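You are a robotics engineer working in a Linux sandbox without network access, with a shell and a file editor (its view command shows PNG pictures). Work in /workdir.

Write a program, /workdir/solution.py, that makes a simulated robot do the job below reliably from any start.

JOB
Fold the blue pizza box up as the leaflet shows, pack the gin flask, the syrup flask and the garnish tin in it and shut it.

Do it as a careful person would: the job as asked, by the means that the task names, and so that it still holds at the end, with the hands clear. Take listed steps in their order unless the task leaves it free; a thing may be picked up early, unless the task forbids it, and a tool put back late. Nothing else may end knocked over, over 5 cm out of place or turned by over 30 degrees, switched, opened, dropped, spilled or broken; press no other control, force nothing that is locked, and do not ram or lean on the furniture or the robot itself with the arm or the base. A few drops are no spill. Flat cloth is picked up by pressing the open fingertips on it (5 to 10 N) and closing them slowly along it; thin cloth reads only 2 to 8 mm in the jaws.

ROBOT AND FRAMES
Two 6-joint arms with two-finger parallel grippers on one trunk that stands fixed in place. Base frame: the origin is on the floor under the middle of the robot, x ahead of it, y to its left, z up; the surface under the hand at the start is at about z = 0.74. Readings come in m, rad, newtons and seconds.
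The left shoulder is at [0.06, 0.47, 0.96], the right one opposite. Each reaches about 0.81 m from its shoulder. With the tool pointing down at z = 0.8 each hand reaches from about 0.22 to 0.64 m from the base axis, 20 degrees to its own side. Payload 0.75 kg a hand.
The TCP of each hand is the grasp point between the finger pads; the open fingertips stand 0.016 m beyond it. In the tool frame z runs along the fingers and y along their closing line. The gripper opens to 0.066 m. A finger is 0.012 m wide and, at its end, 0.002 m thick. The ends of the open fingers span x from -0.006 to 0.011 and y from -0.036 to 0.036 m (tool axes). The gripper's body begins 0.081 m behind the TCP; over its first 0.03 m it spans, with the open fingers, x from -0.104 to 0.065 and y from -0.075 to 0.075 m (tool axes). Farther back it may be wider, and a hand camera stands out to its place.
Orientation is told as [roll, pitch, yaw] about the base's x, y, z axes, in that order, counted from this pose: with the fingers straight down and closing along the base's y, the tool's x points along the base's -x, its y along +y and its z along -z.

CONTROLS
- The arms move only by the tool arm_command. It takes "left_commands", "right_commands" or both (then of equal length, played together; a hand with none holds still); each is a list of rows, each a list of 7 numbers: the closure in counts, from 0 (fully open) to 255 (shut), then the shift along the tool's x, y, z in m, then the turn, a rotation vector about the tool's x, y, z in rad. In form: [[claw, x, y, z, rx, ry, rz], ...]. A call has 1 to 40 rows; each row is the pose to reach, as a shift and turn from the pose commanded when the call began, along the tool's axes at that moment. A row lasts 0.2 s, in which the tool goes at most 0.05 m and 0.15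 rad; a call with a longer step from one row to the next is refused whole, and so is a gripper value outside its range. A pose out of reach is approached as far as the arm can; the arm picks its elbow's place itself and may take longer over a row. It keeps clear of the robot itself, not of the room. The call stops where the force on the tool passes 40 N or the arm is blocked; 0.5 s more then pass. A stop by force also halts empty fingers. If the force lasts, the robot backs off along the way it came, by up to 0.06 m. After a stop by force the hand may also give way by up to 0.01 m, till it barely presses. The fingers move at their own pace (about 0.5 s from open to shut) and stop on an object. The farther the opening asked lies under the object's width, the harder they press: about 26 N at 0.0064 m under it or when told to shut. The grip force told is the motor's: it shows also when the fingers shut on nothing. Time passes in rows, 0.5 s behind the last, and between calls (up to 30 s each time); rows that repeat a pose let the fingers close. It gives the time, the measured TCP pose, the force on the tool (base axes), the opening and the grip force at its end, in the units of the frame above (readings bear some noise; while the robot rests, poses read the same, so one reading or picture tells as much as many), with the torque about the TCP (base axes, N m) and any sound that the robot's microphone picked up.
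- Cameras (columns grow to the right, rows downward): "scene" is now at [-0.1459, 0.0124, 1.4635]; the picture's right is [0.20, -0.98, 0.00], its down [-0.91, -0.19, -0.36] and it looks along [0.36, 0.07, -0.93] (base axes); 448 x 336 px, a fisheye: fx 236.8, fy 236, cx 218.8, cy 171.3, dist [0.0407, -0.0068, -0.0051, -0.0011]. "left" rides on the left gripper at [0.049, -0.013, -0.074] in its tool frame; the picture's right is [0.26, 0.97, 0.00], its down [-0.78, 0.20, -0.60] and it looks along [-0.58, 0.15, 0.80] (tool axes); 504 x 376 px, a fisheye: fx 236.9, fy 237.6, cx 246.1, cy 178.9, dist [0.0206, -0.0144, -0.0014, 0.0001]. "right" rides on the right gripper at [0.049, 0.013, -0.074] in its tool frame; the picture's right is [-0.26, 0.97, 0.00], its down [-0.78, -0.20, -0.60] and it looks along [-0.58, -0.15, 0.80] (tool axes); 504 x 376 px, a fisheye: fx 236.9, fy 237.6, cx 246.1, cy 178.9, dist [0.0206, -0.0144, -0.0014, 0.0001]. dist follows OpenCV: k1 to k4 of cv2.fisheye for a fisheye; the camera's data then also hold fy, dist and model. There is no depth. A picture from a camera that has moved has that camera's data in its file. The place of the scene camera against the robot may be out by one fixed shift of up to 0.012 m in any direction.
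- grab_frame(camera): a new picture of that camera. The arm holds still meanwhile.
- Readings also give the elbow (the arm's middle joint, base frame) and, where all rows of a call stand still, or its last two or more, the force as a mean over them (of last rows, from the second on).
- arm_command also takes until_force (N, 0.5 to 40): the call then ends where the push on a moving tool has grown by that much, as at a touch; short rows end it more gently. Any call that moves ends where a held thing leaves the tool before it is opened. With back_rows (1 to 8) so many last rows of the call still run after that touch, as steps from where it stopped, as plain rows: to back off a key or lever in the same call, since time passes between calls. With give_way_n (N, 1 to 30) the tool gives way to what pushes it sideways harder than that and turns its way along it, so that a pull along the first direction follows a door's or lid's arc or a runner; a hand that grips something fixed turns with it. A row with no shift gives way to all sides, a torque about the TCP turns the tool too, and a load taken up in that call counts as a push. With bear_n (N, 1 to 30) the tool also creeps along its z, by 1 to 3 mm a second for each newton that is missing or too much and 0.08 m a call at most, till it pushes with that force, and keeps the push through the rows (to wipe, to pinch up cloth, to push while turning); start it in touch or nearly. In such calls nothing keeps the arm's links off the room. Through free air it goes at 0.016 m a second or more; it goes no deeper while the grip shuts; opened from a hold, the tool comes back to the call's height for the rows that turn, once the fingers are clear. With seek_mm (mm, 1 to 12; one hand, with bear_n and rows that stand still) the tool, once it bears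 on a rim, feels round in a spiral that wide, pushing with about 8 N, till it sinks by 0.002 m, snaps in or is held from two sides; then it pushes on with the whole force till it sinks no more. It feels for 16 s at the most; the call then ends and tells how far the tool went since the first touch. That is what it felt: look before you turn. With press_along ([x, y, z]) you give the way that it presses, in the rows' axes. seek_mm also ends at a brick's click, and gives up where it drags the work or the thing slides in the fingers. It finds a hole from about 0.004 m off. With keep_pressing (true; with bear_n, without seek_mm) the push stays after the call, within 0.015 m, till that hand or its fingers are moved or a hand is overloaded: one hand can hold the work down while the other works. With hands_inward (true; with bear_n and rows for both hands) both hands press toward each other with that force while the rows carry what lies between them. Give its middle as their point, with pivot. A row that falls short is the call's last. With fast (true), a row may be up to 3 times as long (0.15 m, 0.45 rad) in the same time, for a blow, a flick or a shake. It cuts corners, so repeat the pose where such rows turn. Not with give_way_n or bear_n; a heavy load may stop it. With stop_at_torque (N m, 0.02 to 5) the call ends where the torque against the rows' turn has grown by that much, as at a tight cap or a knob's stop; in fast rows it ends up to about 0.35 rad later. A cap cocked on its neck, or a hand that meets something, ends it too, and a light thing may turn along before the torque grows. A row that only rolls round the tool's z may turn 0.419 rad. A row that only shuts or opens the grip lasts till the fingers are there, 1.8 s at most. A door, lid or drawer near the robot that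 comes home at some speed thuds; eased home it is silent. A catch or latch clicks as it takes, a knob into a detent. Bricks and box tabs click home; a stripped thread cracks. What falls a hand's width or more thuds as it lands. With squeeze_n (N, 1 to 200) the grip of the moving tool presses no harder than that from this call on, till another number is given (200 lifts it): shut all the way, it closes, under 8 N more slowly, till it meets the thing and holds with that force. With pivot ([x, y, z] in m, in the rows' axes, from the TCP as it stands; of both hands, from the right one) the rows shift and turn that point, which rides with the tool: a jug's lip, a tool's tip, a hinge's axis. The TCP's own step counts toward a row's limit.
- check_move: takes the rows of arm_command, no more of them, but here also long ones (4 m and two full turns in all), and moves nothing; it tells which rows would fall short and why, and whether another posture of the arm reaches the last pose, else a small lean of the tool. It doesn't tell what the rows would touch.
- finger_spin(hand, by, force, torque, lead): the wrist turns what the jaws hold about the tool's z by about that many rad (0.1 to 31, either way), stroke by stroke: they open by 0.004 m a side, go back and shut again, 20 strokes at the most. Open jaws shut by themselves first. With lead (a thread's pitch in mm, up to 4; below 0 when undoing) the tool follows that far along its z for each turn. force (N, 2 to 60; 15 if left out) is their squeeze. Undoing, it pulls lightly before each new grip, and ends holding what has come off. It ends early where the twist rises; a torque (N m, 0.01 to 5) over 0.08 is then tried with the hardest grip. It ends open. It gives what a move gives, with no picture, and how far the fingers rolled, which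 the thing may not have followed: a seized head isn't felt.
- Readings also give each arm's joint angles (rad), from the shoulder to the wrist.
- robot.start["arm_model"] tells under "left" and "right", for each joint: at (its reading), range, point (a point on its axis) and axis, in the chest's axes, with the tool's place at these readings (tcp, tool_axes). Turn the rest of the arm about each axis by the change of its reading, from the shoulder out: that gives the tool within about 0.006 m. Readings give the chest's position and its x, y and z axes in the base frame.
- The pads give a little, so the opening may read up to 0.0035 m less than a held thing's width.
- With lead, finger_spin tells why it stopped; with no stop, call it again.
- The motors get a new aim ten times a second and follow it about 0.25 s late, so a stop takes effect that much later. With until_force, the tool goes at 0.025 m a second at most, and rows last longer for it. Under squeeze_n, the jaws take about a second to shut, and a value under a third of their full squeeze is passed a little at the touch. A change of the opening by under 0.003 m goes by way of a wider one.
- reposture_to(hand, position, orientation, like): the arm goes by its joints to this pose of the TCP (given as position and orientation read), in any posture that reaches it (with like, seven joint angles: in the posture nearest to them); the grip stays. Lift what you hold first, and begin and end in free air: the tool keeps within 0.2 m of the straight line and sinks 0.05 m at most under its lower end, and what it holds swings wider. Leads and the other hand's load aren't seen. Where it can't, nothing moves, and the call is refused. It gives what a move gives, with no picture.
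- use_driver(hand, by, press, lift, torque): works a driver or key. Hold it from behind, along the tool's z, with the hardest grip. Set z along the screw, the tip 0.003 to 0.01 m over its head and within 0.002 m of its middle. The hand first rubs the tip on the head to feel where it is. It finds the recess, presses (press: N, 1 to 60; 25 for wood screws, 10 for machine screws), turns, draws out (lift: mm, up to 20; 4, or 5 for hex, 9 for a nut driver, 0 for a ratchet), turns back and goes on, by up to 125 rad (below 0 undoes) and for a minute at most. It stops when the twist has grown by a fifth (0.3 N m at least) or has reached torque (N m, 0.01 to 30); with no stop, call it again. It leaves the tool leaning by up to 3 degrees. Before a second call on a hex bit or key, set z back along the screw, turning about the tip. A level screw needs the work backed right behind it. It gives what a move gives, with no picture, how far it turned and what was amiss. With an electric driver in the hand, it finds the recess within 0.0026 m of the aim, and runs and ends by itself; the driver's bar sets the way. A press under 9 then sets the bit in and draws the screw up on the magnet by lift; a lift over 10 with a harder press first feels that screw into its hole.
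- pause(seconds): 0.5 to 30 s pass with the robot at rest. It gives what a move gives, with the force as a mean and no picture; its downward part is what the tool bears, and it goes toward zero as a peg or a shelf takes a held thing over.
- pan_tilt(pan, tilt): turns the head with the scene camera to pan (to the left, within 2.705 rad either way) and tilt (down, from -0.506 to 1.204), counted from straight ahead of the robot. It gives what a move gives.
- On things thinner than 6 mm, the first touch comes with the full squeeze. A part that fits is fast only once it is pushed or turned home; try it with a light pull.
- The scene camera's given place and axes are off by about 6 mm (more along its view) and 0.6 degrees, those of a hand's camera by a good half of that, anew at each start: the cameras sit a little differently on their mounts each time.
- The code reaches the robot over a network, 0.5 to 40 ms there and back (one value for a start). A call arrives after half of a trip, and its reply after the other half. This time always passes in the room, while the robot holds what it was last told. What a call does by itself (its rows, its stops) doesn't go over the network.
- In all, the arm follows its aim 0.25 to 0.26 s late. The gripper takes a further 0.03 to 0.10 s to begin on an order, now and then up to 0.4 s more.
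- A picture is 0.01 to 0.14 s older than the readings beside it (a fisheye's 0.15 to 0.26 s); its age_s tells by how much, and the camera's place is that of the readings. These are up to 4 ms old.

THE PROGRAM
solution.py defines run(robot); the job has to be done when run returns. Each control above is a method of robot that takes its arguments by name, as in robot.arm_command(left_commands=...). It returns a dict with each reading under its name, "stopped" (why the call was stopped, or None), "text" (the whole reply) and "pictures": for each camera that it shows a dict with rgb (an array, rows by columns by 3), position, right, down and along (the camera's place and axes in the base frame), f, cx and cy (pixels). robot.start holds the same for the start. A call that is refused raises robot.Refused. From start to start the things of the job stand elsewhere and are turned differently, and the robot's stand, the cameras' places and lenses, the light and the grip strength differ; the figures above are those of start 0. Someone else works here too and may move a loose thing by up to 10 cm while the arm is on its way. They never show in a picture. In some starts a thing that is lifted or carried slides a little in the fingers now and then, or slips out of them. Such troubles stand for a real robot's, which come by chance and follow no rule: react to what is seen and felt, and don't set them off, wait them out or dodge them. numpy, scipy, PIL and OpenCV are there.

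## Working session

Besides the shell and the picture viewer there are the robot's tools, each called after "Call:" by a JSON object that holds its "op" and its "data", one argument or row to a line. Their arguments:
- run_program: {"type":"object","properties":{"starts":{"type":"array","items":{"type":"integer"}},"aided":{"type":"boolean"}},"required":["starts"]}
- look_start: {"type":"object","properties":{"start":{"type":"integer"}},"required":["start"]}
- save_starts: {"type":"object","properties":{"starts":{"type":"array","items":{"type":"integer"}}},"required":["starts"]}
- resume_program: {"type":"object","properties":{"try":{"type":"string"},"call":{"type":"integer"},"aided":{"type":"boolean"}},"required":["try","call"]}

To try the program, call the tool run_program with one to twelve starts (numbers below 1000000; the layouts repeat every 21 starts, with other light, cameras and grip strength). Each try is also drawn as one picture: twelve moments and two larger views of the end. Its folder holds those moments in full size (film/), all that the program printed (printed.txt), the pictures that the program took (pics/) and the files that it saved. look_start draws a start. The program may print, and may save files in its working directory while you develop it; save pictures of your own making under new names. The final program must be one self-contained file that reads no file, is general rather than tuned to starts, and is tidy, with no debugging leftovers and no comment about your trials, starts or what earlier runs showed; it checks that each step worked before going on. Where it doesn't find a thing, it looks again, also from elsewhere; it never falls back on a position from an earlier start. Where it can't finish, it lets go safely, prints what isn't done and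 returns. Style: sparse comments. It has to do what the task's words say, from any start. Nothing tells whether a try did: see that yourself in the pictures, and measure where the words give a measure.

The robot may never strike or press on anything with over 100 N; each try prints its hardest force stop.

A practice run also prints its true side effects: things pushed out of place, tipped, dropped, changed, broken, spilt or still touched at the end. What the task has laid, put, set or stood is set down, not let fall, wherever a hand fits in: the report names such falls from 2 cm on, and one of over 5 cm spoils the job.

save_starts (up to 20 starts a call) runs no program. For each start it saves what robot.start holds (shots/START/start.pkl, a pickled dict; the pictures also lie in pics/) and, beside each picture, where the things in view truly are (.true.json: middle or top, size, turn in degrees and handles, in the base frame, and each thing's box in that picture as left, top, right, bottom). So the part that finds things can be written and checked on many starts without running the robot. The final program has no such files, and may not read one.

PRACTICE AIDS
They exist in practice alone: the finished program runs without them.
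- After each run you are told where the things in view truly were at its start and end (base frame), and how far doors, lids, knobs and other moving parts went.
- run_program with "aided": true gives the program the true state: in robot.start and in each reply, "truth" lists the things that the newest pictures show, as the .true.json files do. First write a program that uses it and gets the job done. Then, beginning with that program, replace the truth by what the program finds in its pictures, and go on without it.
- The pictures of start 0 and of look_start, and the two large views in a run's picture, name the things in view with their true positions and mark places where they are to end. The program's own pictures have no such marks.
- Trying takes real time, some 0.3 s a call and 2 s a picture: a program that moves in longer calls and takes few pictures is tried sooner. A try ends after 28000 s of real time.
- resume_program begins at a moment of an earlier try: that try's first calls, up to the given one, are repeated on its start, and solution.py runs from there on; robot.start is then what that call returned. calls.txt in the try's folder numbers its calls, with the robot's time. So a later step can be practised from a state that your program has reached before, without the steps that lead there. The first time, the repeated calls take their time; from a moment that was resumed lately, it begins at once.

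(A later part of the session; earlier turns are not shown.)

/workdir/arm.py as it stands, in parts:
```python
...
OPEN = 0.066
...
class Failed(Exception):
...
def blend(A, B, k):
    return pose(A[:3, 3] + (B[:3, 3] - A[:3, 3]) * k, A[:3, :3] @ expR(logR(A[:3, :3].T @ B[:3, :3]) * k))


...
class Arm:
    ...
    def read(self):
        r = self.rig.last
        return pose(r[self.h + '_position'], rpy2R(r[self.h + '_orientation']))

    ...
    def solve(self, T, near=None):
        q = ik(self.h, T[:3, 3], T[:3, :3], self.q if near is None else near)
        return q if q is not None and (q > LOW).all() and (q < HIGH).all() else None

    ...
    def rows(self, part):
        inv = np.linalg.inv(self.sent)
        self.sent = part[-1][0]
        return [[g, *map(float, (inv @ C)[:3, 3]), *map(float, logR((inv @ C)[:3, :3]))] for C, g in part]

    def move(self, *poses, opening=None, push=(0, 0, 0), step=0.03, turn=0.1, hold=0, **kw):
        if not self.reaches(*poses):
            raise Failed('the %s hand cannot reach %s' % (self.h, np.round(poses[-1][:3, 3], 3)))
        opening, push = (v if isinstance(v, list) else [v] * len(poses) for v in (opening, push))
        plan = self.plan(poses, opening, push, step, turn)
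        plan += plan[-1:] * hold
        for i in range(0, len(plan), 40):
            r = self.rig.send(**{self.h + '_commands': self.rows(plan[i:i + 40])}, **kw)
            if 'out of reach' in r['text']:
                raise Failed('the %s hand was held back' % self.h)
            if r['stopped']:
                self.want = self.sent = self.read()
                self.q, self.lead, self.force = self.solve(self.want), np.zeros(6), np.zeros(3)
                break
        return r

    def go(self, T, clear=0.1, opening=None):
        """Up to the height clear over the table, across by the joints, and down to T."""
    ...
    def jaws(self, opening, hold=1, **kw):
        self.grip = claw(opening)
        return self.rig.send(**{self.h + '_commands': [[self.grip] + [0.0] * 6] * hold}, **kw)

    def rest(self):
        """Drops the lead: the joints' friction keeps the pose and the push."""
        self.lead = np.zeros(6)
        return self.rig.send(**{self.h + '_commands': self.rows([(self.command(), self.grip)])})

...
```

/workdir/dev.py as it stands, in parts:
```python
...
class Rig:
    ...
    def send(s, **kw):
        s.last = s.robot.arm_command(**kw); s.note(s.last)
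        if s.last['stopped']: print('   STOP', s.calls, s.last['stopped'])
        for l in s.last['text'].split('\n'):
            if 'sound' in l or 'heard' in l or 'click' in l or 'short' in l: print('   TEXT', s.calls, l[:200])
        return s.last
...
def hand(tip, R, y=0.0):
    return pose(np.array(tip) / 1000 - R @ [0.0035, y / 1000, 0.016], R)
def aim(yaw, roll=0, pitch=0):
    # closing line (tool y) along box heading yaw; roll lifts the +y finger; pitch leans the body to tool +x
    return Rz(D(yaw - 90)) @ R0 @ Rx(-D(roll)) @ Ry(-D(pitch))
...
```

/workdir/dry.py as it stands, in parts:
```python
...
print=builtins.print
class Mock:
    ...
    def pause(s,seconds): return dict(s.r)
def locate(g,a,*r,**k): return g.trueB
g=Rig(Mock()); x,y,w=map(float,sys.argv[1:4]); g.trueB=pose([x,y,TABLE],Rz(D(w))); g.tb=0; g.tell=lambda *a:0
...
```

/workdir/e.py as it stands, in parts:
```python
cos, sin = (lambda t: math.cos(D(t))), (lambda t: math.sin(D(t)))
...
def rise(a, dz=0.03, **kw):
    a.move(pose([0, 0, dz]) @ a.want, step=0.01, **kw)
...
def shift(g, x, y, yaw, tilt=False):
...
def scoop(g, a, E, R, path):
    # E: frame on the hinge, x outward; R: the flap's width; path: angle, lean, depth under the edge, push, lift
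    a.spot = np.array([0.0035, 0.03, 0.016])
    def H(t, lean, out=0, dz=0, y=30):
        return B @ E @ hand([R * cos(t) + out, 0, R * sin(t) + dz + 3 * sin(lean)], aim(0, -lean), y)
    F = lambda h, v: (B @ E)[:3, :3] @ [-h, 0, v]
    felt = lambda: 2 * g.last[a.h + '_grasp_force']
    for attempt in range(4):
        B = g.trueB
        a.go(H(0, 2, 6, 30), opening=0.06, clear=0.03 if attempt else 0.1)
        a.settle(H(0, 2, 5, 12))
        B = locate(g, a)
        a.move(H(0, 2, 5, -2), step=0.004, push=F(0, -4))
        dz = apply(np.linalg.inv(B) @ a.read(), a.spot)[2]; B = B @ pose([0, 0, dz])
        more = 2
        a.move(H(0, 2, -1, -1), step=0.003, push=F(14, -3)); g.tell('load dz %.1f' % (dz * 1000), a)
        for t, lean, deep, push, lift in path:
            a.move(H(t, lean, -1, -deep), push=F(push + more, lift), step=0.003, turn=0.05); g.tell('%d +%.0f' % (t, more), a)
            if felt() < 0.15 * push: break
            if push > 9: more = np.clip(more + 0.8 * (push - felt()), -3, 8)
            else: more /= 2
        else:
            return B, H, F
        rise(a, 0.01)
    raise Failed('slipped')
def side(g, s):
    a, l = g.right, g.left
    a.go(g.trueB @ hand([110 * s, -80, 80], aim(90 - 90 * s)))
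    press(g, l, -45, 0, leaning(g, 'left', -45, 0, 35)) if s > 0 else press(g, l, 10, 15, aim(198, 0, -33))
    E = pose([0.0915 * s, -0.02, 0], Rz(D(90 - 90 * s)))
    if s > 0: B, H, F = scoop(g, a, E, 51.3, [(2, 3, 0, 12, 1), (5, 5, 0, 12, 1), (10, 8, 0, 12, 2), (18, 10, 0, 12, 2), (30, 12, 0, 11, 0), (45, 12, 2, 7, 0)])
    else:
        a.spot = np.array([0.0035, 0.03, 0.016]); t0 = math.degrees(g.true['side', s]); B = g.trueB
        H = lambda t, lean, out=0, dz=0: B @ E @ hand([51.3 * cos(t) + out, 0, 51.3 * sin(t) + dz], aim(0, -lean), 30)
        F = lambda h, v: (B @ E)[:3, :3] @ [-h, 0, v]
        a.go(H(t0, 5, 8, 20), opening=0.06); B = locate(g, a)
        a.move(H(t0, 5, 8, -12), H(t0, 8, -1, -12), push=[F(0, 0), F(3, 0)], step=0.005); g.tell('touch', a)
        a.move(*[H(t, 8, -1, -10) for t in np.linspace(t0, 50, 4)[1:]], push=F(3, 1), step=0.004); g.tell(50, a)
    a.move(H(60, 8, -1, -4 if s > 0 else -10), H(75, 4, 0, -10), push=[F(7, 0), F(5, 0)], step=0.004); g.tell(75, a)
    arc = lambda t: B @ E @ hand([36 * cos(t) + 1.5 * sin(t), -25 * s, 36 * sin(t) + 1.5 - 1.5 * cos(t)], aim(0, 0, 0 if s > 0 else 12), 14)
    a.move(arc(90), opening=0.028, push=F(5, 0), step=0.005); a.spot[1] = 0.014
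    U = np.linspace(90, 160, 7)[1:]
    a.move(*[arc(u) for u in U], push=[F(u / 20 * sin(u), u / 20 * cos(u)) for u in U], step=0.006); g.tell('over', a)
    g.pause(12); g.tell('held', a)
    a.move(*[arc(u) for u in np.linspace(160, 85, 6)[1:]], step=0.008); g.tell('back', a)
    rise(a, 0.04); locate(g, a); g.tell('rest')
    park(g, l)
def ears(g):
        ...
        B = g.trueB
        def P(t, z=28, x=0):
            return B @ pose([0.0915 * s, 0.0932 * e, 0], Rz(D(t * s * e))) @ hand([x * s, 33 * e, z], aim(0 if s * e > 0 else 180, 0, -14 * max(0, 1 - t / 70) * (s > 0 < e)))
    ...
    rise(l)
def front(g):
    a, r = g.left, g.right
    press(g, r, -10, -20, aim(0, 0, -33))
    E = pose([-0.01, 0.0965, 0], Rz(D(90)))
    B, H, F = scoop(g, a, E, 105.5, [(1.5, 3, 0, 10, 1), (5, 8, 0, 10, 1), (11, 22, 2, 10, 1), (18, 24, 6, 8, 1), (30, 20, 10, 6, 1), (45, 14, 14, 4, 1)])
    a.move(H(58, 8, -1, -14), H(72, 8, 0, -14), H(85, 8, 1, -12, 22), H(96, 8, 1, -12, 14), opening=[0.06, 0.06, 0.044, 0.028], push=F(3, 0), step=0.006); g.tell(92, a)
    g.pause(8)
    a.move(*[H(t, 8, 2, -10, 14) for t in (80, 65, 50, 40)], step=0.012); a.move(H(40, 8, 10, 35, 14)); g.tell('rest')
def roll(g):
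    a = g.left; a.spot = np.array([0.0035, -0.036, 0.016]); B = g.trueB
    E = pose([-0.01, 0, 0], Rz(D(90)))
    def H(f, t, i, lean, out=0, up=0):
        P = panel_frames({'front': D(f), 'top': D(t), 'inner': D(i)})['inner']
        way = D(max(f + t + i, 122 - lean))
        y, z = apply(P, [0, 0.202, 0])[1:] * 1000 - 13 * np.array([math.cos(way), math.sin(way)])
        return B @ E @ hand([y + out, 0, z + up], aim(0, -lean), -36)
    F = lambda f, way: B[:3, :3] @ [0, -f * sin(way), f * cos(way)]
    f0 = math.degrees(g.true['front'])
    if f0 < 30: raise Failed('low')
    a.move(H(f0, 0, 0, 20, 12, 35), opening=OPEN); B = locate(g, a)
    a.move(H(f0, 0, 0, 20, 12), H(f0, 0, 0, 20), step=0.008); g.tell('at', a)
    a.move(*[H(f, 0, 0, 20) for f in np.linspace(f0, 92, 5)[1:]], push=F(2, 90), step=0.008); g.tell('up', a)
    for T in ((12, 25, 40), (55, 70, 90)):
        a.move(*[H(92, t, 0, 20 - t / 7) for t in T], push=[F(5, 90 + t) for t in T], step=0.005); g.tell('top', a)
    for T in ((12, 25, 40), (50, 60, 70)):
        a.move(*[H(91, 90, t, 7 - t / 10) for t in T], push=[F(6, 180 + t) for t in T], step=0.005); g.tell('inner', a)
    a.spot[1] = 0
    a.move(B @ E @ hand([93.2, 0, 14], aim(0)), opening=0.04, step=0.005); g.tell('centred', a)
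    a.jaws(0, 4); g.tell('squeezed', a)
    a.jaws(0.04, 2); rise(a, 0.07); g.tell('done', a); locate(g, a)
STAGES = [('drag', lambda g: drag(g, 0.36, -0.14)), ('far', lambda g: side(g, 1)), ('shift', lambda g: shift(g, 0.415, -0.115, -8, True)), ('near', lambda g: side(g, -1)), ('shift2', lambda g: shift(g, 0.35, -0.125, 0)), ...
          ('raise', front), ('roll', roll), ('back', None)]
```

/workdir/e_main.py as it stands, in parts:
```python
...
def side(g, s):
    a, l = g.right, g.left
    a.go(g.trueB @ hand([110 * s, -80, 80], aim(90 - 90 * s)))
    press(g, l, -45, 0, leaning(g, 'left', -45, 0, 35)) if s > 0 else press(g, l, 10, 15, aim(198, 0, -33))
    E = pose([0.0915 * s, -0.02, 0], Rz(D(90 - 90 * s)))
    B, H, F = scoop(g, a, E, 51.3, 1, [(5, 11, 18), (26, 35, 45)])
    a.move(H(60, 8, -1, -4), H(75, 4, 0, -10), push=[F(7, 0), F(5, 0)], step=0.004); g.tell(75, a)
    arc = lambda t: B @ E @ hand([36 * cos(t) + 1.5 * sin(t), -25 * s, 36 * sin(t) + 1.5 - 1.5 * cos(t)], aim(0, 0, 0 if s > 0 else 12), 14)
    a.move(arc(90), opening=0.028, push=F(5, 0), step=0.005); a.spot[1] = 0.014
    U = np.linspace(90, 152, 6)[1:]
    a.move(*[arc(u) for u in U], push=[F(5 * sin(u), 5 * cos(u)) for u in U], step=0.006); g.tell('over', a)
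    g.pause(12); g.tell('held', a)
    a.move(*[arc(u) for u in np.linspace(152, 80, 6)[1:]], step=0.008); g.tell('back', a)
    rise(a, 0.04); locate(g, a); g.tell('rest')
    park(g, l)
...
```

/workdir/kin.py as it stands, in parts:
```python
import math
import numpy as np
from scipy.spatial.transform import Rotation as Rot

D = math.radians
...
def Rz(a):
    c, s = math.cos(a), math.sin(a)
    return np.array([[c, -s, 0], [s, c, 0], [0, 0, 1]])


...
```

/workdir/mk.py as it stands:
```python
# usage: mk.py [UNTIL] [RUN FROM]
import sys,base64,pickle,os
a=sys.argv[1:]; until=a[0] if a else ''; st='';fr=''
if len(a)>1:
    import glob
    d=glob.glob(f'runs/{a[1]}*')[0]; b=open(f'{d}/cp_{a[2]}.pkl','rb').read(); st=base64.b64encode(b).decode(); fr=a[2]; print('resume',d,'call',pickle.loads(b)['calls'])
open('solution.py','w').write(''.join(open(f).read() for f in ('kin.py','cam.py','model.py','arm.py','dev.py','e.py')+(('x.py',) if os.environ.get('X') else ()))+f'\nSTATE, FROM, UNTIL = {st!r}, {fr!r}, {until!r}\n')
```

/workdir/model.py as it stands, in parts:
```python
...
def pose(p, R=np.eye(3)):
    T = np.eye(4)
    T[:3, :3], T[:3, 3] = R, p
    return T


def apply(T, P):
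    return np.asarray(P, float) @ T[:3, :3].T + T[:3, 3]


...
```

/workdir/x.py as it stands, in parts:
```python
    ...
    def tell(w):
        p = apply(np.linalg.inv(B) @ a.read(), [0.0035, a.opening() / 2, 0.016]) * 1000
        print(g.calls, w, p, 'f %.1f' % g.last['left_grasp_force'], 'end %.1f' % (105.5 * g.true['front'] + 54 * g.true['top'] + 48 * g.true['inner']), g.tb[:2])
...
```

Call:
{"op": "resume_program", "data": {
  "try": "048_start12",
  "call": 10,
  "aided": true
}}

```text
start 12: the program ran to its end; ended at 435 s after 230 calls; force stops 1, the hardest at 60 N; side effects: kit is still touched; picture: runs/049_start12/film.png
truly, at the start (base frame, m): blue pizza box middle [0.321, -0.162, 0.741], turned 170.0 degrees; gin flask middle [0.354, 0.23, 0.751], turned 14.0 degrees; blue pizza box inside top [0.32, -0.164, 0.743], turned 170.0 degrees; syrup flask middle [0.596, 0.126, 0.751], turned 80.0 degrees; garnish tin middle [0.452, 0.112, 0.752], turned 22.0 degrees; blue pizza box front wall middle [0.342, -0.041, 0.741], turned to -0.0 degrees (shut 90.0, open 0.0); blue pizza box inner wall middle [0.352, 0.015, 0.741], turned to 0.0 degrees (shut 90.0, open 0.0); blue pizza box wall top middle [0.347, -0.013, 0.741], turned to -0.0 degrees (shut 90.0, open 0.0); blue pizza box left side middle [0.436, -0.182, 0.741], turned to 0.0 degrees (shut 90.0, open 0.0); blue pizza box right side middle [0.205, -0.142, 0.741], turned to -0.0 degrees (shut 90.0, open 0.0); blue pizza box left front ear middle [0.457, -0.062, 0.741], turned to -0.0 degrees (shut 90.0, open 0.0); blue pizza box right front ear middle [0.227, -0.021, 0.741], turned to -0.0 degrees (shut 90.0, open 0.0); blue pizza box back wall middle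 [0.299, -0.282, 0.741], turned to -0.0 degrees (shut 90.0, open 0.0); blue pizza box left back ear middle [0.415, -0.302, 0.741], turned to 0.0 degrees (shut 90.0, open 0.0); blue pizza box right back ear middle [0.184, -0.262, 0.741], turned to 0.0 degrees (shut 90.0, open 0.0); blue pizza box lid middle [0.279, -0.398, 0.741], turned to 0.0 degrees (shut 90.0, open 0.0)
truly, at the end (base frame, m): blue pizza box middle [0.358, -0.115, 0.741], turned 177.0 degrees; gin flask middle [0.354, 0.23, 0.751], turned 14.0 degrees; blue pizza box inside top [0.358, -0.117, 0.743], turned 177.0 degrees; syrup flask middle [0.596, 0.126, 0.751], turned 80.0 degrees; garnish tin middle [0.452, 0.112, 0.752], turned 22.0 degrees; blue pizza box wall top middle [0.362, -0.022, 0.794], turned to 69.7 degrees (shut 90.0, open 0.0); blue pizza box inner wall middle [0.362, -0.026, 0.77], turned to 108.6 degrees (shut 90.0, open 0.0); blue pizza box front wall middle [0.363, -0.019, 0.767], turned to 89.7 degrees (shut 90.0, open 0.0); blue pizza box back wall middle [0.352, -0.237, 0.742], turned to 0.2 degrees (shut 90.0, open 0.0); blue pizza box left back ear middle [0.417, -0.216, 0.767], turned to 80.4 degrees (shut 90.0, open 0.0); blue pizza box right side middle [0.264, -0.111, 0.767], turned to 84.7 degrees (shut 90.0, open 0.0); blue pizza box left side middle [0.449, -0.12, 0.767], turned to 90.0 degrees (shut 90.0, open 0.0); blue pizza box left front ear middle [0.425, -0.025, 0.767], turned to 89.6 degrees (shut 90.0, open 0.0); blue pizza box right back ear middle [0.247, -0.229, 0.766], turned to -25.6 degrees (shut 90.0, open 0.0); blue pizza box right front ear middle [0.243, -0.004, 0.764], turned to -64.8 degrees (shut 90.0, open 0.0); blue pizza box lid middle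 [0.347, -0.354, 0.742], turned to -0.2 degrees (shut 90.0, open 0.0)
truly, parts that move: blue pizza box front wall turns from 90 (shut) to 0 (open) degrees: -0 at the start, -1.2 to 90 on the way, 89.7 at the end; blue pizza box inner wall turns from 90 (shut) to 0 (open) degrees: 0 at the start, -1.6 to 109.9 on the way, 108.6 at the end; blue pizza box wall top turns from 90 (shut) to 0 (open) degrees: -0 at the start, -0.1 to 85.4 on the way, 69.7 at the end; blue pizza box left side turns from 90 (shut) to 0 (open) degrees: 0 at the start, 0 to 148.4 on the way, 90 at the end; blue pizza box right side turns from 90 (shut) to 0 (open) degrees: -0 at the start, -0 to 156.9 on the way, 84.7 at the end; blue pizza box left front ear turns from 90 (shut) to 0 (open) degrees: -0 at the start, -34.7 to 136.7 on the way, 89.6 at the end; blue pizza box right front ear turns from 90 (shut) to 0 (open) degrees: -0 at the start, -65.8 to 0.4 on the way, -64.8 at the end; blue pizza box back wall turns from 90 (shut) to 0 (open) degrees: -0 at the start, -3.3 to 13.1 on the way, 0.2 at the end
```

```bash
cd /workdir; d=$(ls -d runs/*|tail -1); echo $d; cut -c1-190 $d/out.txt | grep -v "^  fit"
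```

```text
runs/049_start12
-- far call 10 t 13
#19 press tip [-43.9  -1.9   3.7] op 66 f 0.1 F [ 5 -8 11] 
#27 load dz 0.5 tip [141.2 -17.7   1.3] op 62 f 4.5 F [26  7 -4] box=(0.354, -0.14, 0.741, -12.0, 0)
#28 2 +2 tip [141.7 -17.7   4. ] op 62 f 4.7 F [ 5 -7 -8] s+=3.3 box=(0.352, -0.14, 0.741, -12.0, 0)
#29 5 +4 tip [125.3  -8.9   3.1] op 60 f 0.0 F [-16 -12   6] s+=-0.0
#39 load dz 0.9 tip [141.5 -15.9   1.5] op 62 f 5.5 F [26  8 -6] s+=0.7 box=(0.351, -0.14, 0.741, -12.0, 0)
#40 2 +2 tip [137.6 -13.3   6.1] op 60 f 0.1 F [-2 -4 -6] 
#49 load dz 0.7 tip [141.5 -17.    1.2] op 62 f 5.2 F [27  8 -5] box=(0.35, -0.14, 0.741, -12.0, 0)
#50 2 +2 tip [140.8 -17.6   4.4] op 62 f 4.6 F [ 4 -8 -6] s+=4.4
#51 5 +4 tip [141.4 -17.7   5.5] op 62 f 6.6 F [ -2 -13   2] s+=6 box=(0.349, -0.14, 0.741, -12.0, 0)
#52 10 +3 tip [140.2 -17.7   8.4] op 62 f 6.7 F [ -3 -12   0] s+=9 box=(0.349, -0.141, 0.741, -12.0, 0)
#53 18 +2 tip [124.5  -8.6  15.7] op 60 f 0.1 F [-8 -6  1] s+=0.6
#63 load dz -0.3 tip [141.  -20.6   0.6] op 62 f 4.4 F [26  7 -4] 
#64 2 +2 tip [140.7 -20.9   3.9] op 62 f 5.9 F [ 6 -7 -8] s+=4.3
#65 5 +2 tip [140.9 -22.    5. ] op 62 f 5.5 F [ -4 -14   3] s+=5.7 box=(0.349, -0.14, 0.741, -12.0, 0)
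#66 10 +3 tip [140.4 -22.5   8.6] op 62 f 6.2 F [ -5 -15   2] s+=10
#67 18 +3 tip [139.8 -22.8  14.3] op 62 f 6.6 F [  1 -11  -3] s+=17 box=(0.348, -0.14, 0.741, -12.0, 0)
#68 30 +2 tip [134.9 -21.8  25.6] op 62 f 4.9 F [ 4 -8 -8] s+=31 box=(0.348, -0.141, 0.741, -12.0, 0)
#69 45 +3 tip [126.2 -20.3  36. ] op 61 f 3.5 F [24  8 -4] s+=48
#70 75 tip [111.8 -18.7  46.2] op 61 f 3.1 F [19  7 -2] s+=68
#72 over tip [ 65.  -38.3  24.2] op 28 f 1.4 F [ 8  1 21] s+=141 e++=-12 e+-=-12 box=(0.348, -0.141, 0.741, -13.0, 0)
#73 held tip [ 61.9 -38.2  20.9] op 28 f 1.0 F [ 4  1 16] s+=148 e++=-35 e+-=-35
#74 back tip [ 96.8 -40.4  38.9] op 28 f 0.0 F [-12  -9   2] s+=88 e++=-16 e+-=-16
#77 rest  
-- shift call 79 t 106
#84 pinched tip [ 91.7 -38.4  24.9] op 2 f 32.8 F [2 3 8] s+=91 box=(0.343, -0.136, 0.741, -12.0, 0)
#85 moved tip [ 91.4 -39.7  25.3] op 2 f 32.9 F [-16 -13   4] back=0.6 e--=0.5 box=(0.414, -0.115, 0.742, -7.0, 1)
#93 press tip [-109.2   13.3    1.7] op 5 f 1.1 F [-2  1 10] back=0.0 box=(0.416, -0.113, 0.742, -8.0, 0)
#94 tilted tip [ 60.6 -36.9 146.7] op 2 f 33.2 F [15 11 -3] front=0.9 s+=72 s-=40 back=13 box=(0.391, -0.111, 0.802, -8.0, 41)
#95 held tip [ 59.7 -37.1 147.9] op 2 f 32.2 F [13  9 -2] s-=41 box=(0.39, -0.111, 0.803, -8.0, 42)
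#100 lowered tip [ 91.3 -39.1  24.8] op 2 f 33.1 F [-18 -12   3] s+=91 s-=18 back=0.1 box=(0.413, -0.117, 0.742, -7.0, 0)
#102 shifted  s+=88
-- near call 102 t 146
#112 press tip [11.7 16.5  3.5] op 66 f 0.3 F [ 7 -7 12] w-=1.4 box=(0.413, -0.117, 0.741, -7.0, 0)
#116 touch tip [-137.1  -14.9    5.4] op 60 f 2.1 F [-1  4 -1] box=(0.412, -0.117, 0.741, -7.0, 0)
#117 50 tip [-122.8  -16.5   29.4] op 60 f 1.5 F [ -5   1 -14] s-=50 box=(0.412, -0.117, 0.742, -7.0, 0)
#118 75 tip [-102.7  -17.6   40.9] op 60 f 1.5 F [-13 -12   0] s-=76 box=(0.412, -0.117, 0.741, -7.0, 0)
#120 over tip [-59.8 -40.7  23.8] op 30 f 5.4 F [-22 -16  23] front=0.2 s-=147 e-+=-24 e--=-24 box=(0.413, -0.117, 0.741, -6.0, 0)
#121 held tip [-56.4 -41.6  18.2] op 29 f 2.2 F [-8 -4  9] s-=157 e-+=-66 e--=-66 box=(0.413, -0.116, 0.741, -6.0, 0)
#122 back tip [-95.  -40.9  42.4] op 28 f 0.0 F [10 10 -5] s-=94 e-+=-36 e--=-36
#125 rest  s-=93
-- shift2 call 127 t 201
#133 pinched tip [ 91.2 -43.1  22.2] op 2 f 32.2 F [-3 -2  5] s+=91 box=(0.404, -0.113, 0.741, -5.0, 0)
#134 moved tip [ 92.3 -42.1  22.4] op 2 f 33.4 F [7 6 6] box=(0.35, -0.126, 0.741, 0.0, 0)
#136 shifted  s+=88
-- ears call 136 t 220
#144 press tip [ -1.4 181.8   1.5] op 66 f 0.1 F [-2  0  3] box=(0.351, -0.127, 0.742, 0.0, 0)
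#149 pinched tip [ 88.9 127.8  26.3] op 2 f 33.1 F [2 0 0] s+=93 e++=1.0 box=(0.346, -0.126, 0.742, -1.0, 0)
#150 ear tip [69.8 71.7 26.5] op 2 f 33.1 F [13 16 -6] s+=92 e++=136 box=(0.341, -0.125, 0.742, -2.0, 0)
#154 rest  s+=88 e++=81 box=(0.339, -0.125, 0.742, -3.0, 0)
#159 pinched tip [-86.6 135.6  46.3] op 0 f 26.0 F [ 1  6 16] front=9 s-=104 e-+=-16 back=-3.3 lid=-2.1 box=(0.339, -0.123, 0.756, -3.0, 9)
#160 ear tip [-64.8  71.2  30.5] op 0 f 25.7 F [ 9 15 -6] front=0.0 s-=94 e-+=-12 back=-0.2 lid=0.1 box=(0.339, -0.125, 0.742, -3.0, 0)
#164 rest  
#169 pinched tip [  91.6 -126.8   30.7] op 2 f 33.1 F [6 4 4] s+=89 e+-=0.5 box=(0.34, -0.125, 0.741, -2.0, 0)
#170 ear tip [ 67.1 -67.4  30.4] op 2 f 33.1 F [-12  -8   5] s+=90 s-=93 e+-=135 box=(0.342, -0.125, 0.741, -2.0, 0)
#174 rest  s+=89 e+-=81 box=(0.342, -0.125, 0.742, -2.0, 0)
   STOP 178 stopped in row 4 (right hand): the force on the tool passed its limit at 60 N (the readings are from after the stop); the commanded pose is now the measured one
#179 pinched tip [-104.4 -127.7   31.4] op 0 f 25.7 F [3 3 7] front=-0.6 inner=0.5 top=0.4 s-=78 back=0.2 e--=-22 lid=-0.2 box=(0.354, -0.118, 0.742, 0.0, 0)
#180 ear tip [-79.2 -72.8  31.9] op 0 f 25.8 F [ -8 -12   2] s+=88
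#184 rest  
-- raise call 185 t 349
#192 press tip [-12.6 -20.6   4. ] op 66 f 0.0 F [-3  0 14] front=0.1 s-=79 e--=-25 box=(0.357, -0.115, 0.741, 0.0, 0)
#199 load dz -1.6 tip [-12.1 194.6  -2.1] op 62 f 7.6 F [-11  32   8] box=(0.357, -0.116, 0.741, -1.0, 0)
#200 1 +2 tip [-11.8 195.   -1.3] op 62 f 5.3 F [13 -8 -8] 
#201 5 +2 tip [-12.2 195.2   6.7] op 61 f 5.0 F [12 -7 -7] front=3.1 inner=1.3 top=1.7
#202 11 +2 tip [-13.  195.   17.7] op 62 f 5.8 F [11 -2 -6] front=3.4 inner=7 top=7 box=(0.357, -0.117, 0.741, -1.0, 0)
#203 18 +0 tip [-12.5 192.3  26.5] op 61 f 4.5 F [10 -4 -6] front=4.8 inner=11 top=11
#204 30 +0 tip [-11.7 182.7  44.8] op 61 f 3.6 F [-9 20  4] front=11 inner=14 top=18
#205 45 +0 tip [-14.  160.7  62.5] op 60 f 0.1 F [-9 13  2] front=-0.0 inner=-1.6 top=7
#215 load dz -1.1 tip [-12.4 194.9  -1.7] op 62 f 7.6 F [-12  30   5] top=6 box=(0.357, -0.118, 0.741, -1.0, 0)
#216 1 +2 tip [-12.1 194.7   2.4] op 62 f 5.7 F [12 -8 -7] inner=0.0 top=9
#217 5 +1 tip [-12.6 192.9  11.3] op 61 f 4.3 F [11 -8 -4] inner=4.0 top=15
#218 11 +2 tip [-12.7 185.6  25.9] op 60 f 2.2 F [10 -8 -5] front=7 inner=7 top=20
#219 18 +6 tip [-14.2 179.8  34.1] op 60 f 0.8 F [ 12 -12  -9] front=13 top=19
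#220 30 +3 tip [-14.  172.7  49.6] op 60 f 0.5 F [-9 13  1] front=22 top=20 e-+=-15
#221 45 +2 tip [-13.9 159.9  64.9] op 60 f 0.7 F [-10  15  -1] front=33 s+=87 e-+=-16 box=(0.358, -0.118, 0.741, -1.0, 0)
#222 92 tip [-11.5  96.8  91.2] op 29 f 1.6 F [-13  27  -1] front=79 inner=10 top=26 s+=84 s-=81 e++=88 e-+=-32
#225 rest  front=43 inner=1.3 top=11 e++=81 e-+=-20 e--=-26
-- roll call 225 t 413
#229 at tip [-16.1 165.7  64.4] op 66 f 0.0 F [-9 10  2] 
#230 up tip [-14.8  86.4  98.8] op 66 f 0.0 F [-9 15  0] front=78 inner=8 top=22 s+=83 e++=88 e-+=-33 e+-=80
#231 top tip [-14.8  58.1  85.4] op 66 f 0.0 F [-10  18   2] front=82 inner=13 top=46 s-=80 box=(0.358, -0.118, 0.742, -1.0, 0)
#232 top tip [-14.   45.1  53.4] op 66 f 0.2 F [-8 18  4] front=80 top=85 s+=88 s-=81 e++=89
#233 inner tip [-14.6  47.2  40.8] op 66 f 0.2 F [-6  8  8] inner=33 top=82 s+=90 box=(0.358, -0.118, 0.741, -1.0, 0)
#234 inner tip [-16.4  57.4  25.3] op 66 f 0.2 F [ 11 -25  -2] front=85 inner=90 top=51 s-=83 e-+=-43 box=(0.355, -0.113, 0.741, -1.0, 0)
#235 centred tip [-15.8  74.5  17.5] op 40 f 0.5 F [-12  22   4] front=86 inner=77 top=65 s-=84 e-+=-51 box=(0.355, -0.111, 0.741, -1.0, 0)
#236 squeezed tip [-14.3  86.3  17.2] op 8 f 33.4 F [ 2  6 10] front=90 inner=110 top=70 s-=85 e++=90 e-+=-65 box=(0.358, -0.115, 0.741, -3.0, 0)
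#238 done tip [-22.8  78.8  81.9] op 40 f 0.1 F [ 0 -3 -8] inner=109
-- back call 240 t 434
```

```bash
cd /workdir
python3 - <<'E'
import pickle
L=pickle.load(open('runs/049_start12/log.pkl','rb'))
for e in L:
    if e['call'] in (236,): print(e['r']['text'][:900]); print([k for k in e['r']])
s=open('e.py').read()
a=s.index("    for T in ((12, 25, 40), (55, 70, 90)):"); b=s.index("    a.jaws(0.04, 2); rise(a, 0.07)")
s=s[:a]+'''    for T in ((12, 25, 40), (55, 70, 90)):
        a.move(*[H(92, t, 0, 20) for t in T], push=[F(5, 90 + t) for t in T], step=0.005); g.tell('top', a)
    def G(i):
        r, lean = 36 + i / 20, min(20, (90 - i) / 4)
        y, z = 89.8 - r * cos(i) - 1.5 * sin(i), 52.6 - r * sin(i) + 1.5 * cos(i)
        w = (96.5 - y) / cos(lean)
        return B @ E @ hand([y, 0, z], aim(0, -lean), -w / 2), w / 1000
    for T in ((0,), (10, 20), (30, 40), (50, 60), (70, 80), (90,)):
        a.spot[1] = -G(T[-1])[1] / 2
        a.move(*[G(i)[0] for i in T], opening=[G(i)[1] for i in T], push=[(0, 0, -2 - 5 * cos(i)) for i in T], step=0.004, hold=1); g.tell('inner %d' % T[-1], a)
    a.jaws(0, 4); g.tell('squeezed', a)
'''+s[b:]
s=s.replace("U = np.linspace(90, 160, 7)[1:]","U = np.linspace(90, 152, 6)[1:]").replace("push=[F(u / 20 * sin(u), u / 20 * cos(u)) for u in U]","push=[F(5 * sin(u), 5 * cos(u)) for u in U]").replace("np.linspace(160, 85, 6)","np.linspace(152, 80, 6)")
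s=s.replace("""        more = 2
        a.move(H(0, 2, -1, -1), step=0.003, push=F(14, -3)); g.tell('load dz %.1f' % (dz * 1000), a)
""","""        more = 2
        for k in range(2):
            a.move(H(0, 2 + 2 * k, -1, -1), step=0.003, push=F(11, -5)); g.tell('touch dz %.1f' % (dz * 1000), a)
            a.move(H(0, 20, -1, -1), turn=0.04, push=F(11, -6)); g.tell('roll', a)
            a.move(H(0, 20, 3, -1), H(0, 4 + 3 * k, 4, -1), step=0.003, turn=0.05, push=F(-2, -4)); g.tell('off', a)
        a.move(H(0, 7, -1, -1), step=0.003, push=F(12, -5)); g.tell('load', a)
""")
s=s.replace("[(2, 3, 0, 12, 1), (5, 5, 0, 12, 1), (10, 8, 0, 12, 2), (18, 10, 0, 12, 2), (30, 12, 0, 11, 0), (45, 12, 2, 7, 0)]","[(2, 12, 0, 10, 0), (6, 18, 0, 10, 1), (12, 20, 0, 10, 2), (20, 20, 0, 10, 1), (32, 18, 1, 9, 0), (45, 12, 3, 7, 0)]")
s=s.replace("[(1.5, 3, 0, 10, 1), (5, 8, 0, 10, 1), (11, 22, 2, 10, 1), (18, 24, 6, 8, 1), (30, 20, 10, 6, 1), (45, 14, 14, 4, 1)]","[(2, 16, 1, 7, 0), (8, 26, 3, 7, 2), (16, 28, 4, 6, 3), (25, 26, 6, 6, 3), (35, 20, 10, 5, 2), (45, 14, 14, 4, 1)]")
open('e.py','w').write(s)
E
python3 dry.py 0.352 -0.12 0 roll; python3 mk.py back 047 roll
```

```text
t: 430.4
left_position: [0.352, -0.0283, 0.7731]
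left_orientation: [0.016, 0.019, -0.005]
left_contact_force: [1.6, 6.3, 10.4]
left_mean force: [-1.72, 10.65, 8.37]
left_ft_torque: [0.18, -0.01, 0.02]
left_opening: 0.0083
left_grasp_force: 33.4
left_joint angles: [1.038, 1.079, 0.0, 0.75, 0.009, 1.337, 1.03]
left_elbow: [0.209, 0.2182, 1.049]
right_position: [0.3447, -0.1487, 0.7556]
right_orientation: [-0.008, 0.583, -1.587]
right_contact_force: [0.2, -2.7, 17.4]
right_mean force: [-0.39, -1.77, 15.32]
right_ft_torque: [-0.01, 0.54, 0.13]
right_opening: 0.066
right_grasp_force: 0.1
right_joint angles: [0.639, 0.553, 0.0, 2.079, 1.306, 0.476, 1.037]
right_elbow: [0.2271, -0.3459, 1.184]
left joints allow a turn about the tool's z of: [4.014, -1.92]
chest position: [-0.0002, 0.0001, 0.9602]
chest axes: [[1.0, 0.0, 0.0004], [0.0, 1.0, -0.0003], [-0.0004, 0.0003, 1.0]]
head pan, tilt: [-0.1
['stopped', 'text', 't', 'left_position', 'left_orientation', 'left_contact_force', 'left_mean force', 'left_ft_torque', 'left_opening', 'left_grasp_force', 'left_joint angles', 'left_elbow', 'right_position', 'right_orientation', 'right_contact_force', 'right_mean force', 'right_ft_torque', 'right_opening', 'right_grasp_force', 'right_joint angles', 'right_elbow', "left joints allow a turn about the tool's z of", 'chest position', 'chest axes', 'head pan, tilt', 'stops so far', 'truth', 'pictures']
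roll ok 
   left 0.579 [ 0.81  0.41  0.8  -0.    0.63  0.53] [1.05 1.04 1.81 0.4  1.4  1.05]
resume runs/047_start12 call 182
```

Call:
{"op": "resume_program", "data": {
  "try": "047_start12",
  "call": 182,
  "aided": true
}}

```text
start 12: the program ran to its end; ended at 408 s after 18 calls; force stops 1, the hardest at 40 N; side effects: kit front is still touched; kit inner is still touched; picture: runs/050_start12/film.png
truly, at the start (base frame, m): blue pizza box middle [0.321, -0.162, 0.741], turned 170.0 degrees; gin flask middle [0.354, 0.23, 0.751], turned 14.0 degrees; blue pizza box inside top [0.32, -0.164, 0.743], turned 170.0 degrees; syrup flask middle [0.596, 0.126, 0.751], turned 80.0 degrees; garnish tin middle [0.452, 0.112, 0.752], turned 22.0 degrees; blue pizza box front wall middle [0.342, -0.041, 0.741], turned to -0.0 degrees (shut 90.0, open 0.0); blue pizza box inner wall middle [0.352, 0.015, 0.741], turned to 0.0 degrees (shut 90.0, open 0.0); blue pizza box wall top middle [0.347, -0.013, 0.741], turned to -0.0 degrees (shut 90.0, open 0.0); blue pizza box left side middle [0.436, -0.182, 0.741], turned to 0.0 degrees (shut 90.0, open 0.0); blue pizza box right side middle [0.205, -0.142, 0.741], turned to -0.0 degrees (shut 90.0, open 0.0); blue pizza box left front ear middle [0.457, -0.062, 0.741], turned to -0.0 degrees (shut 90.0, open 0.0); blue pizza box right front ear middle [0.227, -0.021, 0.741], turned to -0.0 degrees (shut 90.0, open 0.0); blue pizza box back wall middle [0.299, -0.282, 0.741], turned to -0.0 degrees (shut 90.0, open 0.0); blue pizza box left back ear middle [0.415, -0.302, 0.741], turned to 0.0 degrees (shut 90.0, open 0.0); blue pizza box right back ear middle [0.184, -0.262, 0.741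], turned to 0.0 degrees (shut 90.0, open 0.0); blue pizza box lid middle [0.279, -0.398, 0.741], turned to 0.0 degrees (shut 90.0, open 0.0)
truly, at the end (base frame, m): blue pizza box middle [0.353, -0.098, 0.752], turned -180.0 degrees; gin flask middle [0.354, 0.23, 0.751], turned 14.0 degrees; blue pizza box inside top [0.353, -0.1, 0.753], turned -180.0 degrees; syrup flask middle [0.596, 0.126, 0.751], turned 80.0 degrees; garnish tin middle [0.452, 0.113, 0.752], turned 22.0 degrees; blue pizza box inner wall middle [0.352, -0.024, 0.804], turned to 88.6 degrees (shut 90.0, open 0.0); blue pizza box wall top middle [0.352, -0.001, 0.814], turned to 35.7 degrees (shut 90.0, open 0.0); blue pizza box front wall middle [0.352, 0.0, 0.786], turned to 81.6 degrees (shut 90.0, open 0.0); blue pizza box right front ear middle [0.289, -0.007, 0.787], turned to 88.7 degrees (shut 90.0, open 0.0); blue pizza box back wall middle [0.353, -0.22, 0.742], turned to 4.1 degrees (shut 90.0, open 0.0); blue pizza box left front ear middle [0.416, -0.007, 0.787], turned to 88.7 degrees (shut 90.0, open 0.0); blue pizza box right back ear middle [0.286, -0.204, 0.768], turned to 67.2 degrees (shut 90.0, open 0.0); blue pizza box left back ear middle [0.418, -0.202, 0.769], turned to 71.2 degrees (shut 90.0, open 0.0); blue pizza box right side middle [0.26, -0.1, 0.777], turned to 87.3 degrees (shut 90.0, open 0.0); blue pizza box left side middle [0.445, -0.1, 0.777], turned to 87.3 degrees (shut 90.0, open 0.0); blue pizza box lid middle [0.353, -0.337, 0.741], turned to 1.2 degrees (shut 90.0, open 0.0)
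truly, parts that move: blue pizza box front wall turns from 90 (shut) to 0 (open) degrees: -0 at the start, -0 to 92.9 on the way, 81.6 at the end; blue pizza box inner wall turns from 90 (shut) to 0 (open) degrees: 0 at the start, 0 to 120.4 on the way, 88.6 at the end; blue pizza box wall top turns from 90 (shut) to 0 (open) degrees: -0 at the start, -0 to 59.8 on the way, 35.7 at the end; blue pizza box left side turns from 90 (shut) to 0 (open) degrees: 0 at the start, 0 to 87.9 on the way, 87.3 at the end; blue pizza box right side turns from 90 (shut) to 0 (open) degrees: -0 at the start, -0 to 87.9 on the way, 87.3 at the end; blue pizza box left front ear turns from 90 (shut) to 0 (open) degrees: -0 at the start, -0 to 90.9 on the way, 88.7 at the end; blue pizza box right front ear turns from 90 (shut) to 0 (open) degrees: -0 at the start, -0 to 107.2 on the way, 88.7 at the end; blue pizza box back wall turns from 90 (shut) to 0 (open) degrees: -0 at the start, -0.1 to 4.5 on the way, 4.1 at the end
```

```bash
cd /workdir; d=$(ls -d runs/*|tail -1); echo $d; cut -c1-190 $d/out.txt | grep -v "^  fit"
```

```text
runs/050_start12
-- roll call 182 t 376
#186 at tip [-12.  173.   63.9] op 66 f 0.0 F [-9 10  2] 
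#187 up tip [-10.   95.9  96.4] op 66 f 0.1 F [-10  14   2] front=85 inner=2.7 top=3.3 s+=80 s-=80 e-+=88
#188 top tip [-11.3  66.6  84.8] op 66 f 0.1 F [-9 17  5] front=93 inner=13 top=18 s+=79 e-+=107
#189 top tip [-11.9  50.   58.3] op 66 f 0.0 F [-6  8 12] front=92 inner=40 top=44 s+=81 s-=81 e-+=103
#190 inner 0 tip [-12.3  54.4  50.7] op 46 f 0.8 F [-9 15  7] front=91 inner=48 top=49 s+=84 s-=84 e-+=102
#191 inner 20 tip [-11.6  52.2  46.7] op 44 f 0.0 F [-10  17  13] inner=57 top=46 e-+=101
#192 inner 40 tip [-13.   57.5  27.2] op 38 f 1.3 F [-10  16   6] front=88 inner=80 top=55 s+=86 s-=86 e-+=89
#193 inner 60 tip [-12.8  66.7  19.3] op 28 f 0.9 F [-10  16   5] front=89 inner=100 top=54
   STOP 194 stopped in row 3 (left hand): the held thing left the tool; the commanded pose is now the measured one
#194 inner 80 tip [-13.4  76.6  13.9] op 15 f 1.3 F [ 10 -19   0] front=90 inner=115 top=56 s+=88 s-=88 e-+=90 box=(0.354, -0.12, 0.741, -1.0, 0)
#195 inner 90 tip [-12.   81.8  15.9] op 9 f 11.3 F [-12  19   0] inner=120 top=59 back=0.9 box=(0.353, -0.117, 0.743, -1.0, 1)
#196 squeezed tip [-12.9  82.5  15.9] op 9 f 11.4 F [-9 14  1] top=60 box=(0.354, -0.117, 0.743, -1.0, 1)
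   STOP 198 stopped in row 7 (left hand): the force on the tool passed its limit at 40 N (the readings are from after the stop); the commanded pose is now the measured one
#198 done tip [-13.9  68.6  55.2] op 43 f 2.8 F [ 1 -2  0] front=81 inner=89 top=35 s+=87 s-=87 e-+=89 back=4.5 e+-=71 e--=67 lid=1.0 box=(0.353, -0.096, 0.752, 0.0, 6)
-- back call 200 t 408
```

```bash
cd /workdir
python3 - <<'E'
s=open('e.py').read()
a=s.index("    U = np.linspace(90, 152, 6)[1:]"); b=s.index("    rise(a, 0.04); locate(g, a); g.tell('rest')")
s=s[:a]+'''    U = np.linspace(90, 145, 6)[1:]
    a.move(*[arc(u) for u in U], push=[F(5 * sin(u), 5 * cos(u)) for u in U], step=0.006)
    def reached():
        x, _, z = apply(np.linalg.inv(B @ E) @ a.read(), a.spot) * 1000
        return math.degrees(math.atan2(z - 1.5, x) + math.asin(1.5 / math.hypot(x, z - 1.5)))
    u = 145
    for k in range(8):
        g.tell('over %.0f %.0f' % (u, reached()), a)
        if reached() > 149: break
        u += min(5, 152 - reached()); a.move(arc(u), push=F(5 * sin(u), 5 * cos(u)), step=0.002, hold=3)
    a.force = a.force / 2; a.rest()
    g.pause(12); g.tell('held %.0f' % reached(), a)
    a.move(*[arc(u) for u in np.linspace(150, 80, 6)[1:]], step=0.008); g.tell('back', a)
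'''+s[b:]
a=s.index("        def P(t, z=28, x=0):"); b=s.index("    rise(l)\ndef front")
s=s[:a]+'''        def P(t, z=34):
            return B @ pose([0.0915 * s, 0.0932 * e, 0], Rz(D(t * s * e))) @ hand([0, 30 * e, z], aim(0 if s * e > 0 else 180, 0, -14 * min(1, max(0, 1 - t / 70)) * (s > 0 < e)))
        a.go(P(-18, 68), opening=0.05, clear=0.068)
        B = locate(g, a)
        a.move(P(-18), step=0.01); a.move(P(-10), opening=0, hold=3); g.tell('pinched', a)
        a.move(*[P(t) for t in np.linspace(0, 146, 11)], turn=0.09); g.tell('ear', a)
        g.pause(10)
        a.move(*[P(t) for t in np.linspace(146, 90, 5)], turn=0.12); a.jaws(0.02, 2); a.move(P(90, 68), step=0.012); g.tell('rest')
'''+s[b:]
s=s.replace("shift(g, 0.35, -0.125, 0)","shift(g, 0.36, -0.125, 0)")
s=s.replace("a.move(*[H(92, t, 0, 20) for t in T], push=[F(5, 90 + t) for t in T], step=0.005); g.tell('top', a)\n","a.move(*[H(92, t, 0, 20) for t in T], push=[F(5, 90 + t) for t in T], step=0.005); g.tell('top', a)\n    g.pause(6)\n")
s=s.replace("a.jaws(0.04, 2); rise(a, 0.07); g.tell('done', a)","a.jaws(0.03, 2); g.tell('open', a); a.jaws(OPEN, 2); rise(a, 0.07); g.tell('done', a)")
s=s.replace("E = pose([-0.01, 0, 0], Rz(D(90)))","E = pose([-0.02, 0, 0], Rz(D(90)))").replace("E = pose([-0.01, 0.0965, 0]","E = pose([-0.015, 0.0965, 0]")
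open('e.py','w').write(s)
s=open('arm.py').read()
s=s.replace("""                self.q, self.lead, self.force = self.solve(self.want), np.zeros(6), np.zeros(3)
                break""","""                self.q, self.lead, self.force = self.solve(self.want), np.zeros(6), np.zeros(3)
                break""")
open('arm.py','w').write(s)
E
python3 dry.py 0.36 -0.125 0 ears raise roll; python3 mk.py back 048 far
```

```text
ears ok 
   left 0.428 [0.79 0.6  1.77 0.8  0.47 1.6 ] [0.79 0.68 1.77 0.89 0.51 1.7 ]
   right 0.574 [ 0.52  0.13  0.85 -0.    0.6  -1.37] [1.17 0.99 2.31 0.15 1.35 2.72]
raise slipped [25, 669, 618] ["raise Failed('slipped')"]

   left 0.507 [0.88 0.67 1.36 0.02 0.58 0.56] [0.96 0.81 1.65 0.41 0.99 0.95]
   right 0.357 [0.61 0.49 2.08 1.17 0.48 1.02] [0.61 0.56 2.09 1.28 0.5  1.15]
roll ok 
   left 0.582 [ 0.82  0.41  0.76 -0.    0.63  0.54] [1.06 1.05 1.8  0.4  1.42 1.06]
resume runs/048_start12 call 10
```

```bash
cd /workdir; python3 - <<'E'
s=open('arm.py').read()
a=s.index("        for i in range(0, len(plan), 40):"); b=s.index("    def go(")
s=s[:a]+'''        while plan:
            part = plan[:40]
            r = self.rig.send(**{self.h + '_commands': self.rows(part)}, **kw)
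            if 'out of reach' in r['text']:
                raise Failed('the %s hand was held back' % self.h)
            if r['stopped'] and 'held thing' in r['stopped']:
                self.sent = self.read()
                plan = plan[max(0, int(re.search(r'row (\\d+)', r['stopped'])[1]) - 1):]
                plan.insert(0, (blend(self.sent, plan[0][0], 0.5), plan[0][1]))
            elif r['stopped']:
                self.want = self.sent = self.read()
                self.q, self.lead, self.force = self.solve(self.want), np.zeros(6), np.zeros(3)
                break
            else:
                plan = plan[40:]
        return r

'''+s[b:]
open('arm.py','w').write(s)
s=open('kin.py').read().replace("import math\n","import math\nimport re\n")
open('kin.py','w').write(s)
E
python3 mk.py back 048 far
```

```text
resume runs/048_start12 call 10
```

Call:
{"op": "resume_program", "data": {
  "try": "048_start12",
  "call": 10,
  "aided": true
}}

```text
start 12: the program ran to its end; ended at 414 s after 202 calls; force stops 0; side effects: kit is still touched; kit inner is still touched; picture: runs/051_start12/film.png
truly, at the start (base frame, m): blue pizza box middle [0.321, -0.162, 0.741], turned 170.0 degrees; gin flask middle [0.354, 0.23, 0.751], turned 14.0 degrees; blue pizza box inside top [0.32, -0.164, 0.743], turned 170.0 degrees; syrup flask middle [0.596, 0.126, 0.751], turned 80.0 degrees; garnish tin middle [0.452, 0.112, 0.752], turned 22.0 degrees; blue pizza box front wall middle [0.342, -0.041, 0.741], turned to -0.0 degrees (shut 90.0, open 0.0); blue pizza box inner wall middle [0.352, 0.015, 0.741], turned to 0.0 degrees (shut 90.0, open 0.0); blue pizza box wall top middle [0.347, -0.013, 0.741], turned to -0.0 degrees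 (shut 90.0, open 0.0); blue pizza box left side middle [0.436, -0.182, 0.741], turned to 0.0 degrees (shut 90.0, open 0.0); blue pizza box right side middle [0.205, -0.142, 0.741], turned to -0.0 degrees (shut 90.0, open 0.0); blue pizza box left front ear middle [0.457, -0.062, 0.741], turned to -0.0 degrees (shut 90.0, open 0.0); blue pizza box right front ear middle [0.227, -0.021, 0.741], turned to -0.0 degrees (shut 90.0, open 0.0); blue pizza box back wall middle [0.299, -0.282, 0.741], turned to -0.0 degrees (shut 90.0, open 0.0); blue pizza box left back ear middle [0.415, -0.302, 0.741], turned to 0.0 degrees (shut 90.0, open 0.0); blue pizza box right back ear middle [0.184, -0.262, 0.741], turned to 0.0 degrees (shut 90.0, open 0.0); blue pizza box lid middle [0.279, -0.398, 0.741], turned to 0.0 degrees (shut 90.0, open 0.0)
truly, at the end (base frame, m): blue pizza box middle [0.371, -0.157, 0.741], turned -171.0 degrees; gin flask middle [0.354, 0.23, 0.751], turned 14.0 degrees; blue pizza box inside top [0.371, -0.158, 0.743], turned -171.0 degrees; syrup flask middle [0.596, 0.126, 0.751], turned 80.0 degrees; garnish tin middle [0.45, 0.116, 0.752], turned 17.0 degrees; blue pizza box inner wall middle [0.347, 0.0, 0.794], turned to 10.0 degrees (shut 90.0, open 0.0); blue pizza box wall top middle [0.35, -0.016, 0.771], turned to 16.6 degrees (shut 90.0, open 0.0); blue pizza box front wall middle [0.353, -0.039, 0.755], turned to 31.4 degrees (shut 90.0, open 0.0); blue pizza box right back ear middle [0.322, -0.26, 0.768], turned to 86.4 degrees (shut 90.0, open 0.0); blue pizza box back wall middle [0.389, -0.278, 0.741], turned to 0.1 degrees (shut 90.0, open 0.0); blue pizza box left back ear middle [0.45, -0.242, 0.769], turned to 84.8 degrees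 (shut 90.0, open 0.0); blue pizza box right side middle [0.279, -0.171, 0.767], turned to 87.6 degrees (shut 90.0, open 0.0); blue pizza box right front ear middle [0.294, -0.07, 0.768], turned to 82.7 degrees (shut 90.0, open 0.0); blue pizza box left side middle [0.463, -0.143, 0.767], turned to 85.7 degrees (shut 90.0, open 0.0); blue pizza box left front ear middle [0.42, -0.049, 0.769], turned to 78.4 degrees (shut 90.0, open 0.0); blue pizza box lid middle [0.407, -0.393, 0.742], turned to -0.1 degrees (shut 90.0, open 0.0)
truly, parts that move: blue pizza box front wall turns from 90 (shut) to 0 (open) degrees: -0 at the start, -3.1 to 31.4 on the way, 31.4 at the end; blue pizza box inner wall turns from 90 (shut) to 0 (open) degrees: 0 at the start, -2.1 to 13.6 on the way, 10 at the end; blue pizza box wall top turns from 90 (shut) to 0 (open) degrees: -0 at the start, -0.3 to 16.6 on the way, 16.6 at the end; blue pizza box left side turns from 90 (shut) to 0 (open) degrees: 0 at the start, 0 to 146.4 on the way, 85.7 at the end; blue pizza box right side turns from 90 (shut) to 0 (open) degrees: -0 at the start, -0 to 147.2 on the way, 87.6 at the end; blue pizza box left front ear turns from 90 (shut) to 0 (open) degrees: -0 at the start, -27.9 to 132.5 on the way, 78.4 at the end; blue pizza box right front ear turns from 90 (shut) to 0 (open) degrees: -0 at the start, -29.2 to 139.6 on the way, 82.7 at the end; blue pizza box back wall turns from 90 (shut) to 0 (open) degrees: -0 at the start, -1.3 to 13.9 on the way, 0.1 at the end
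```

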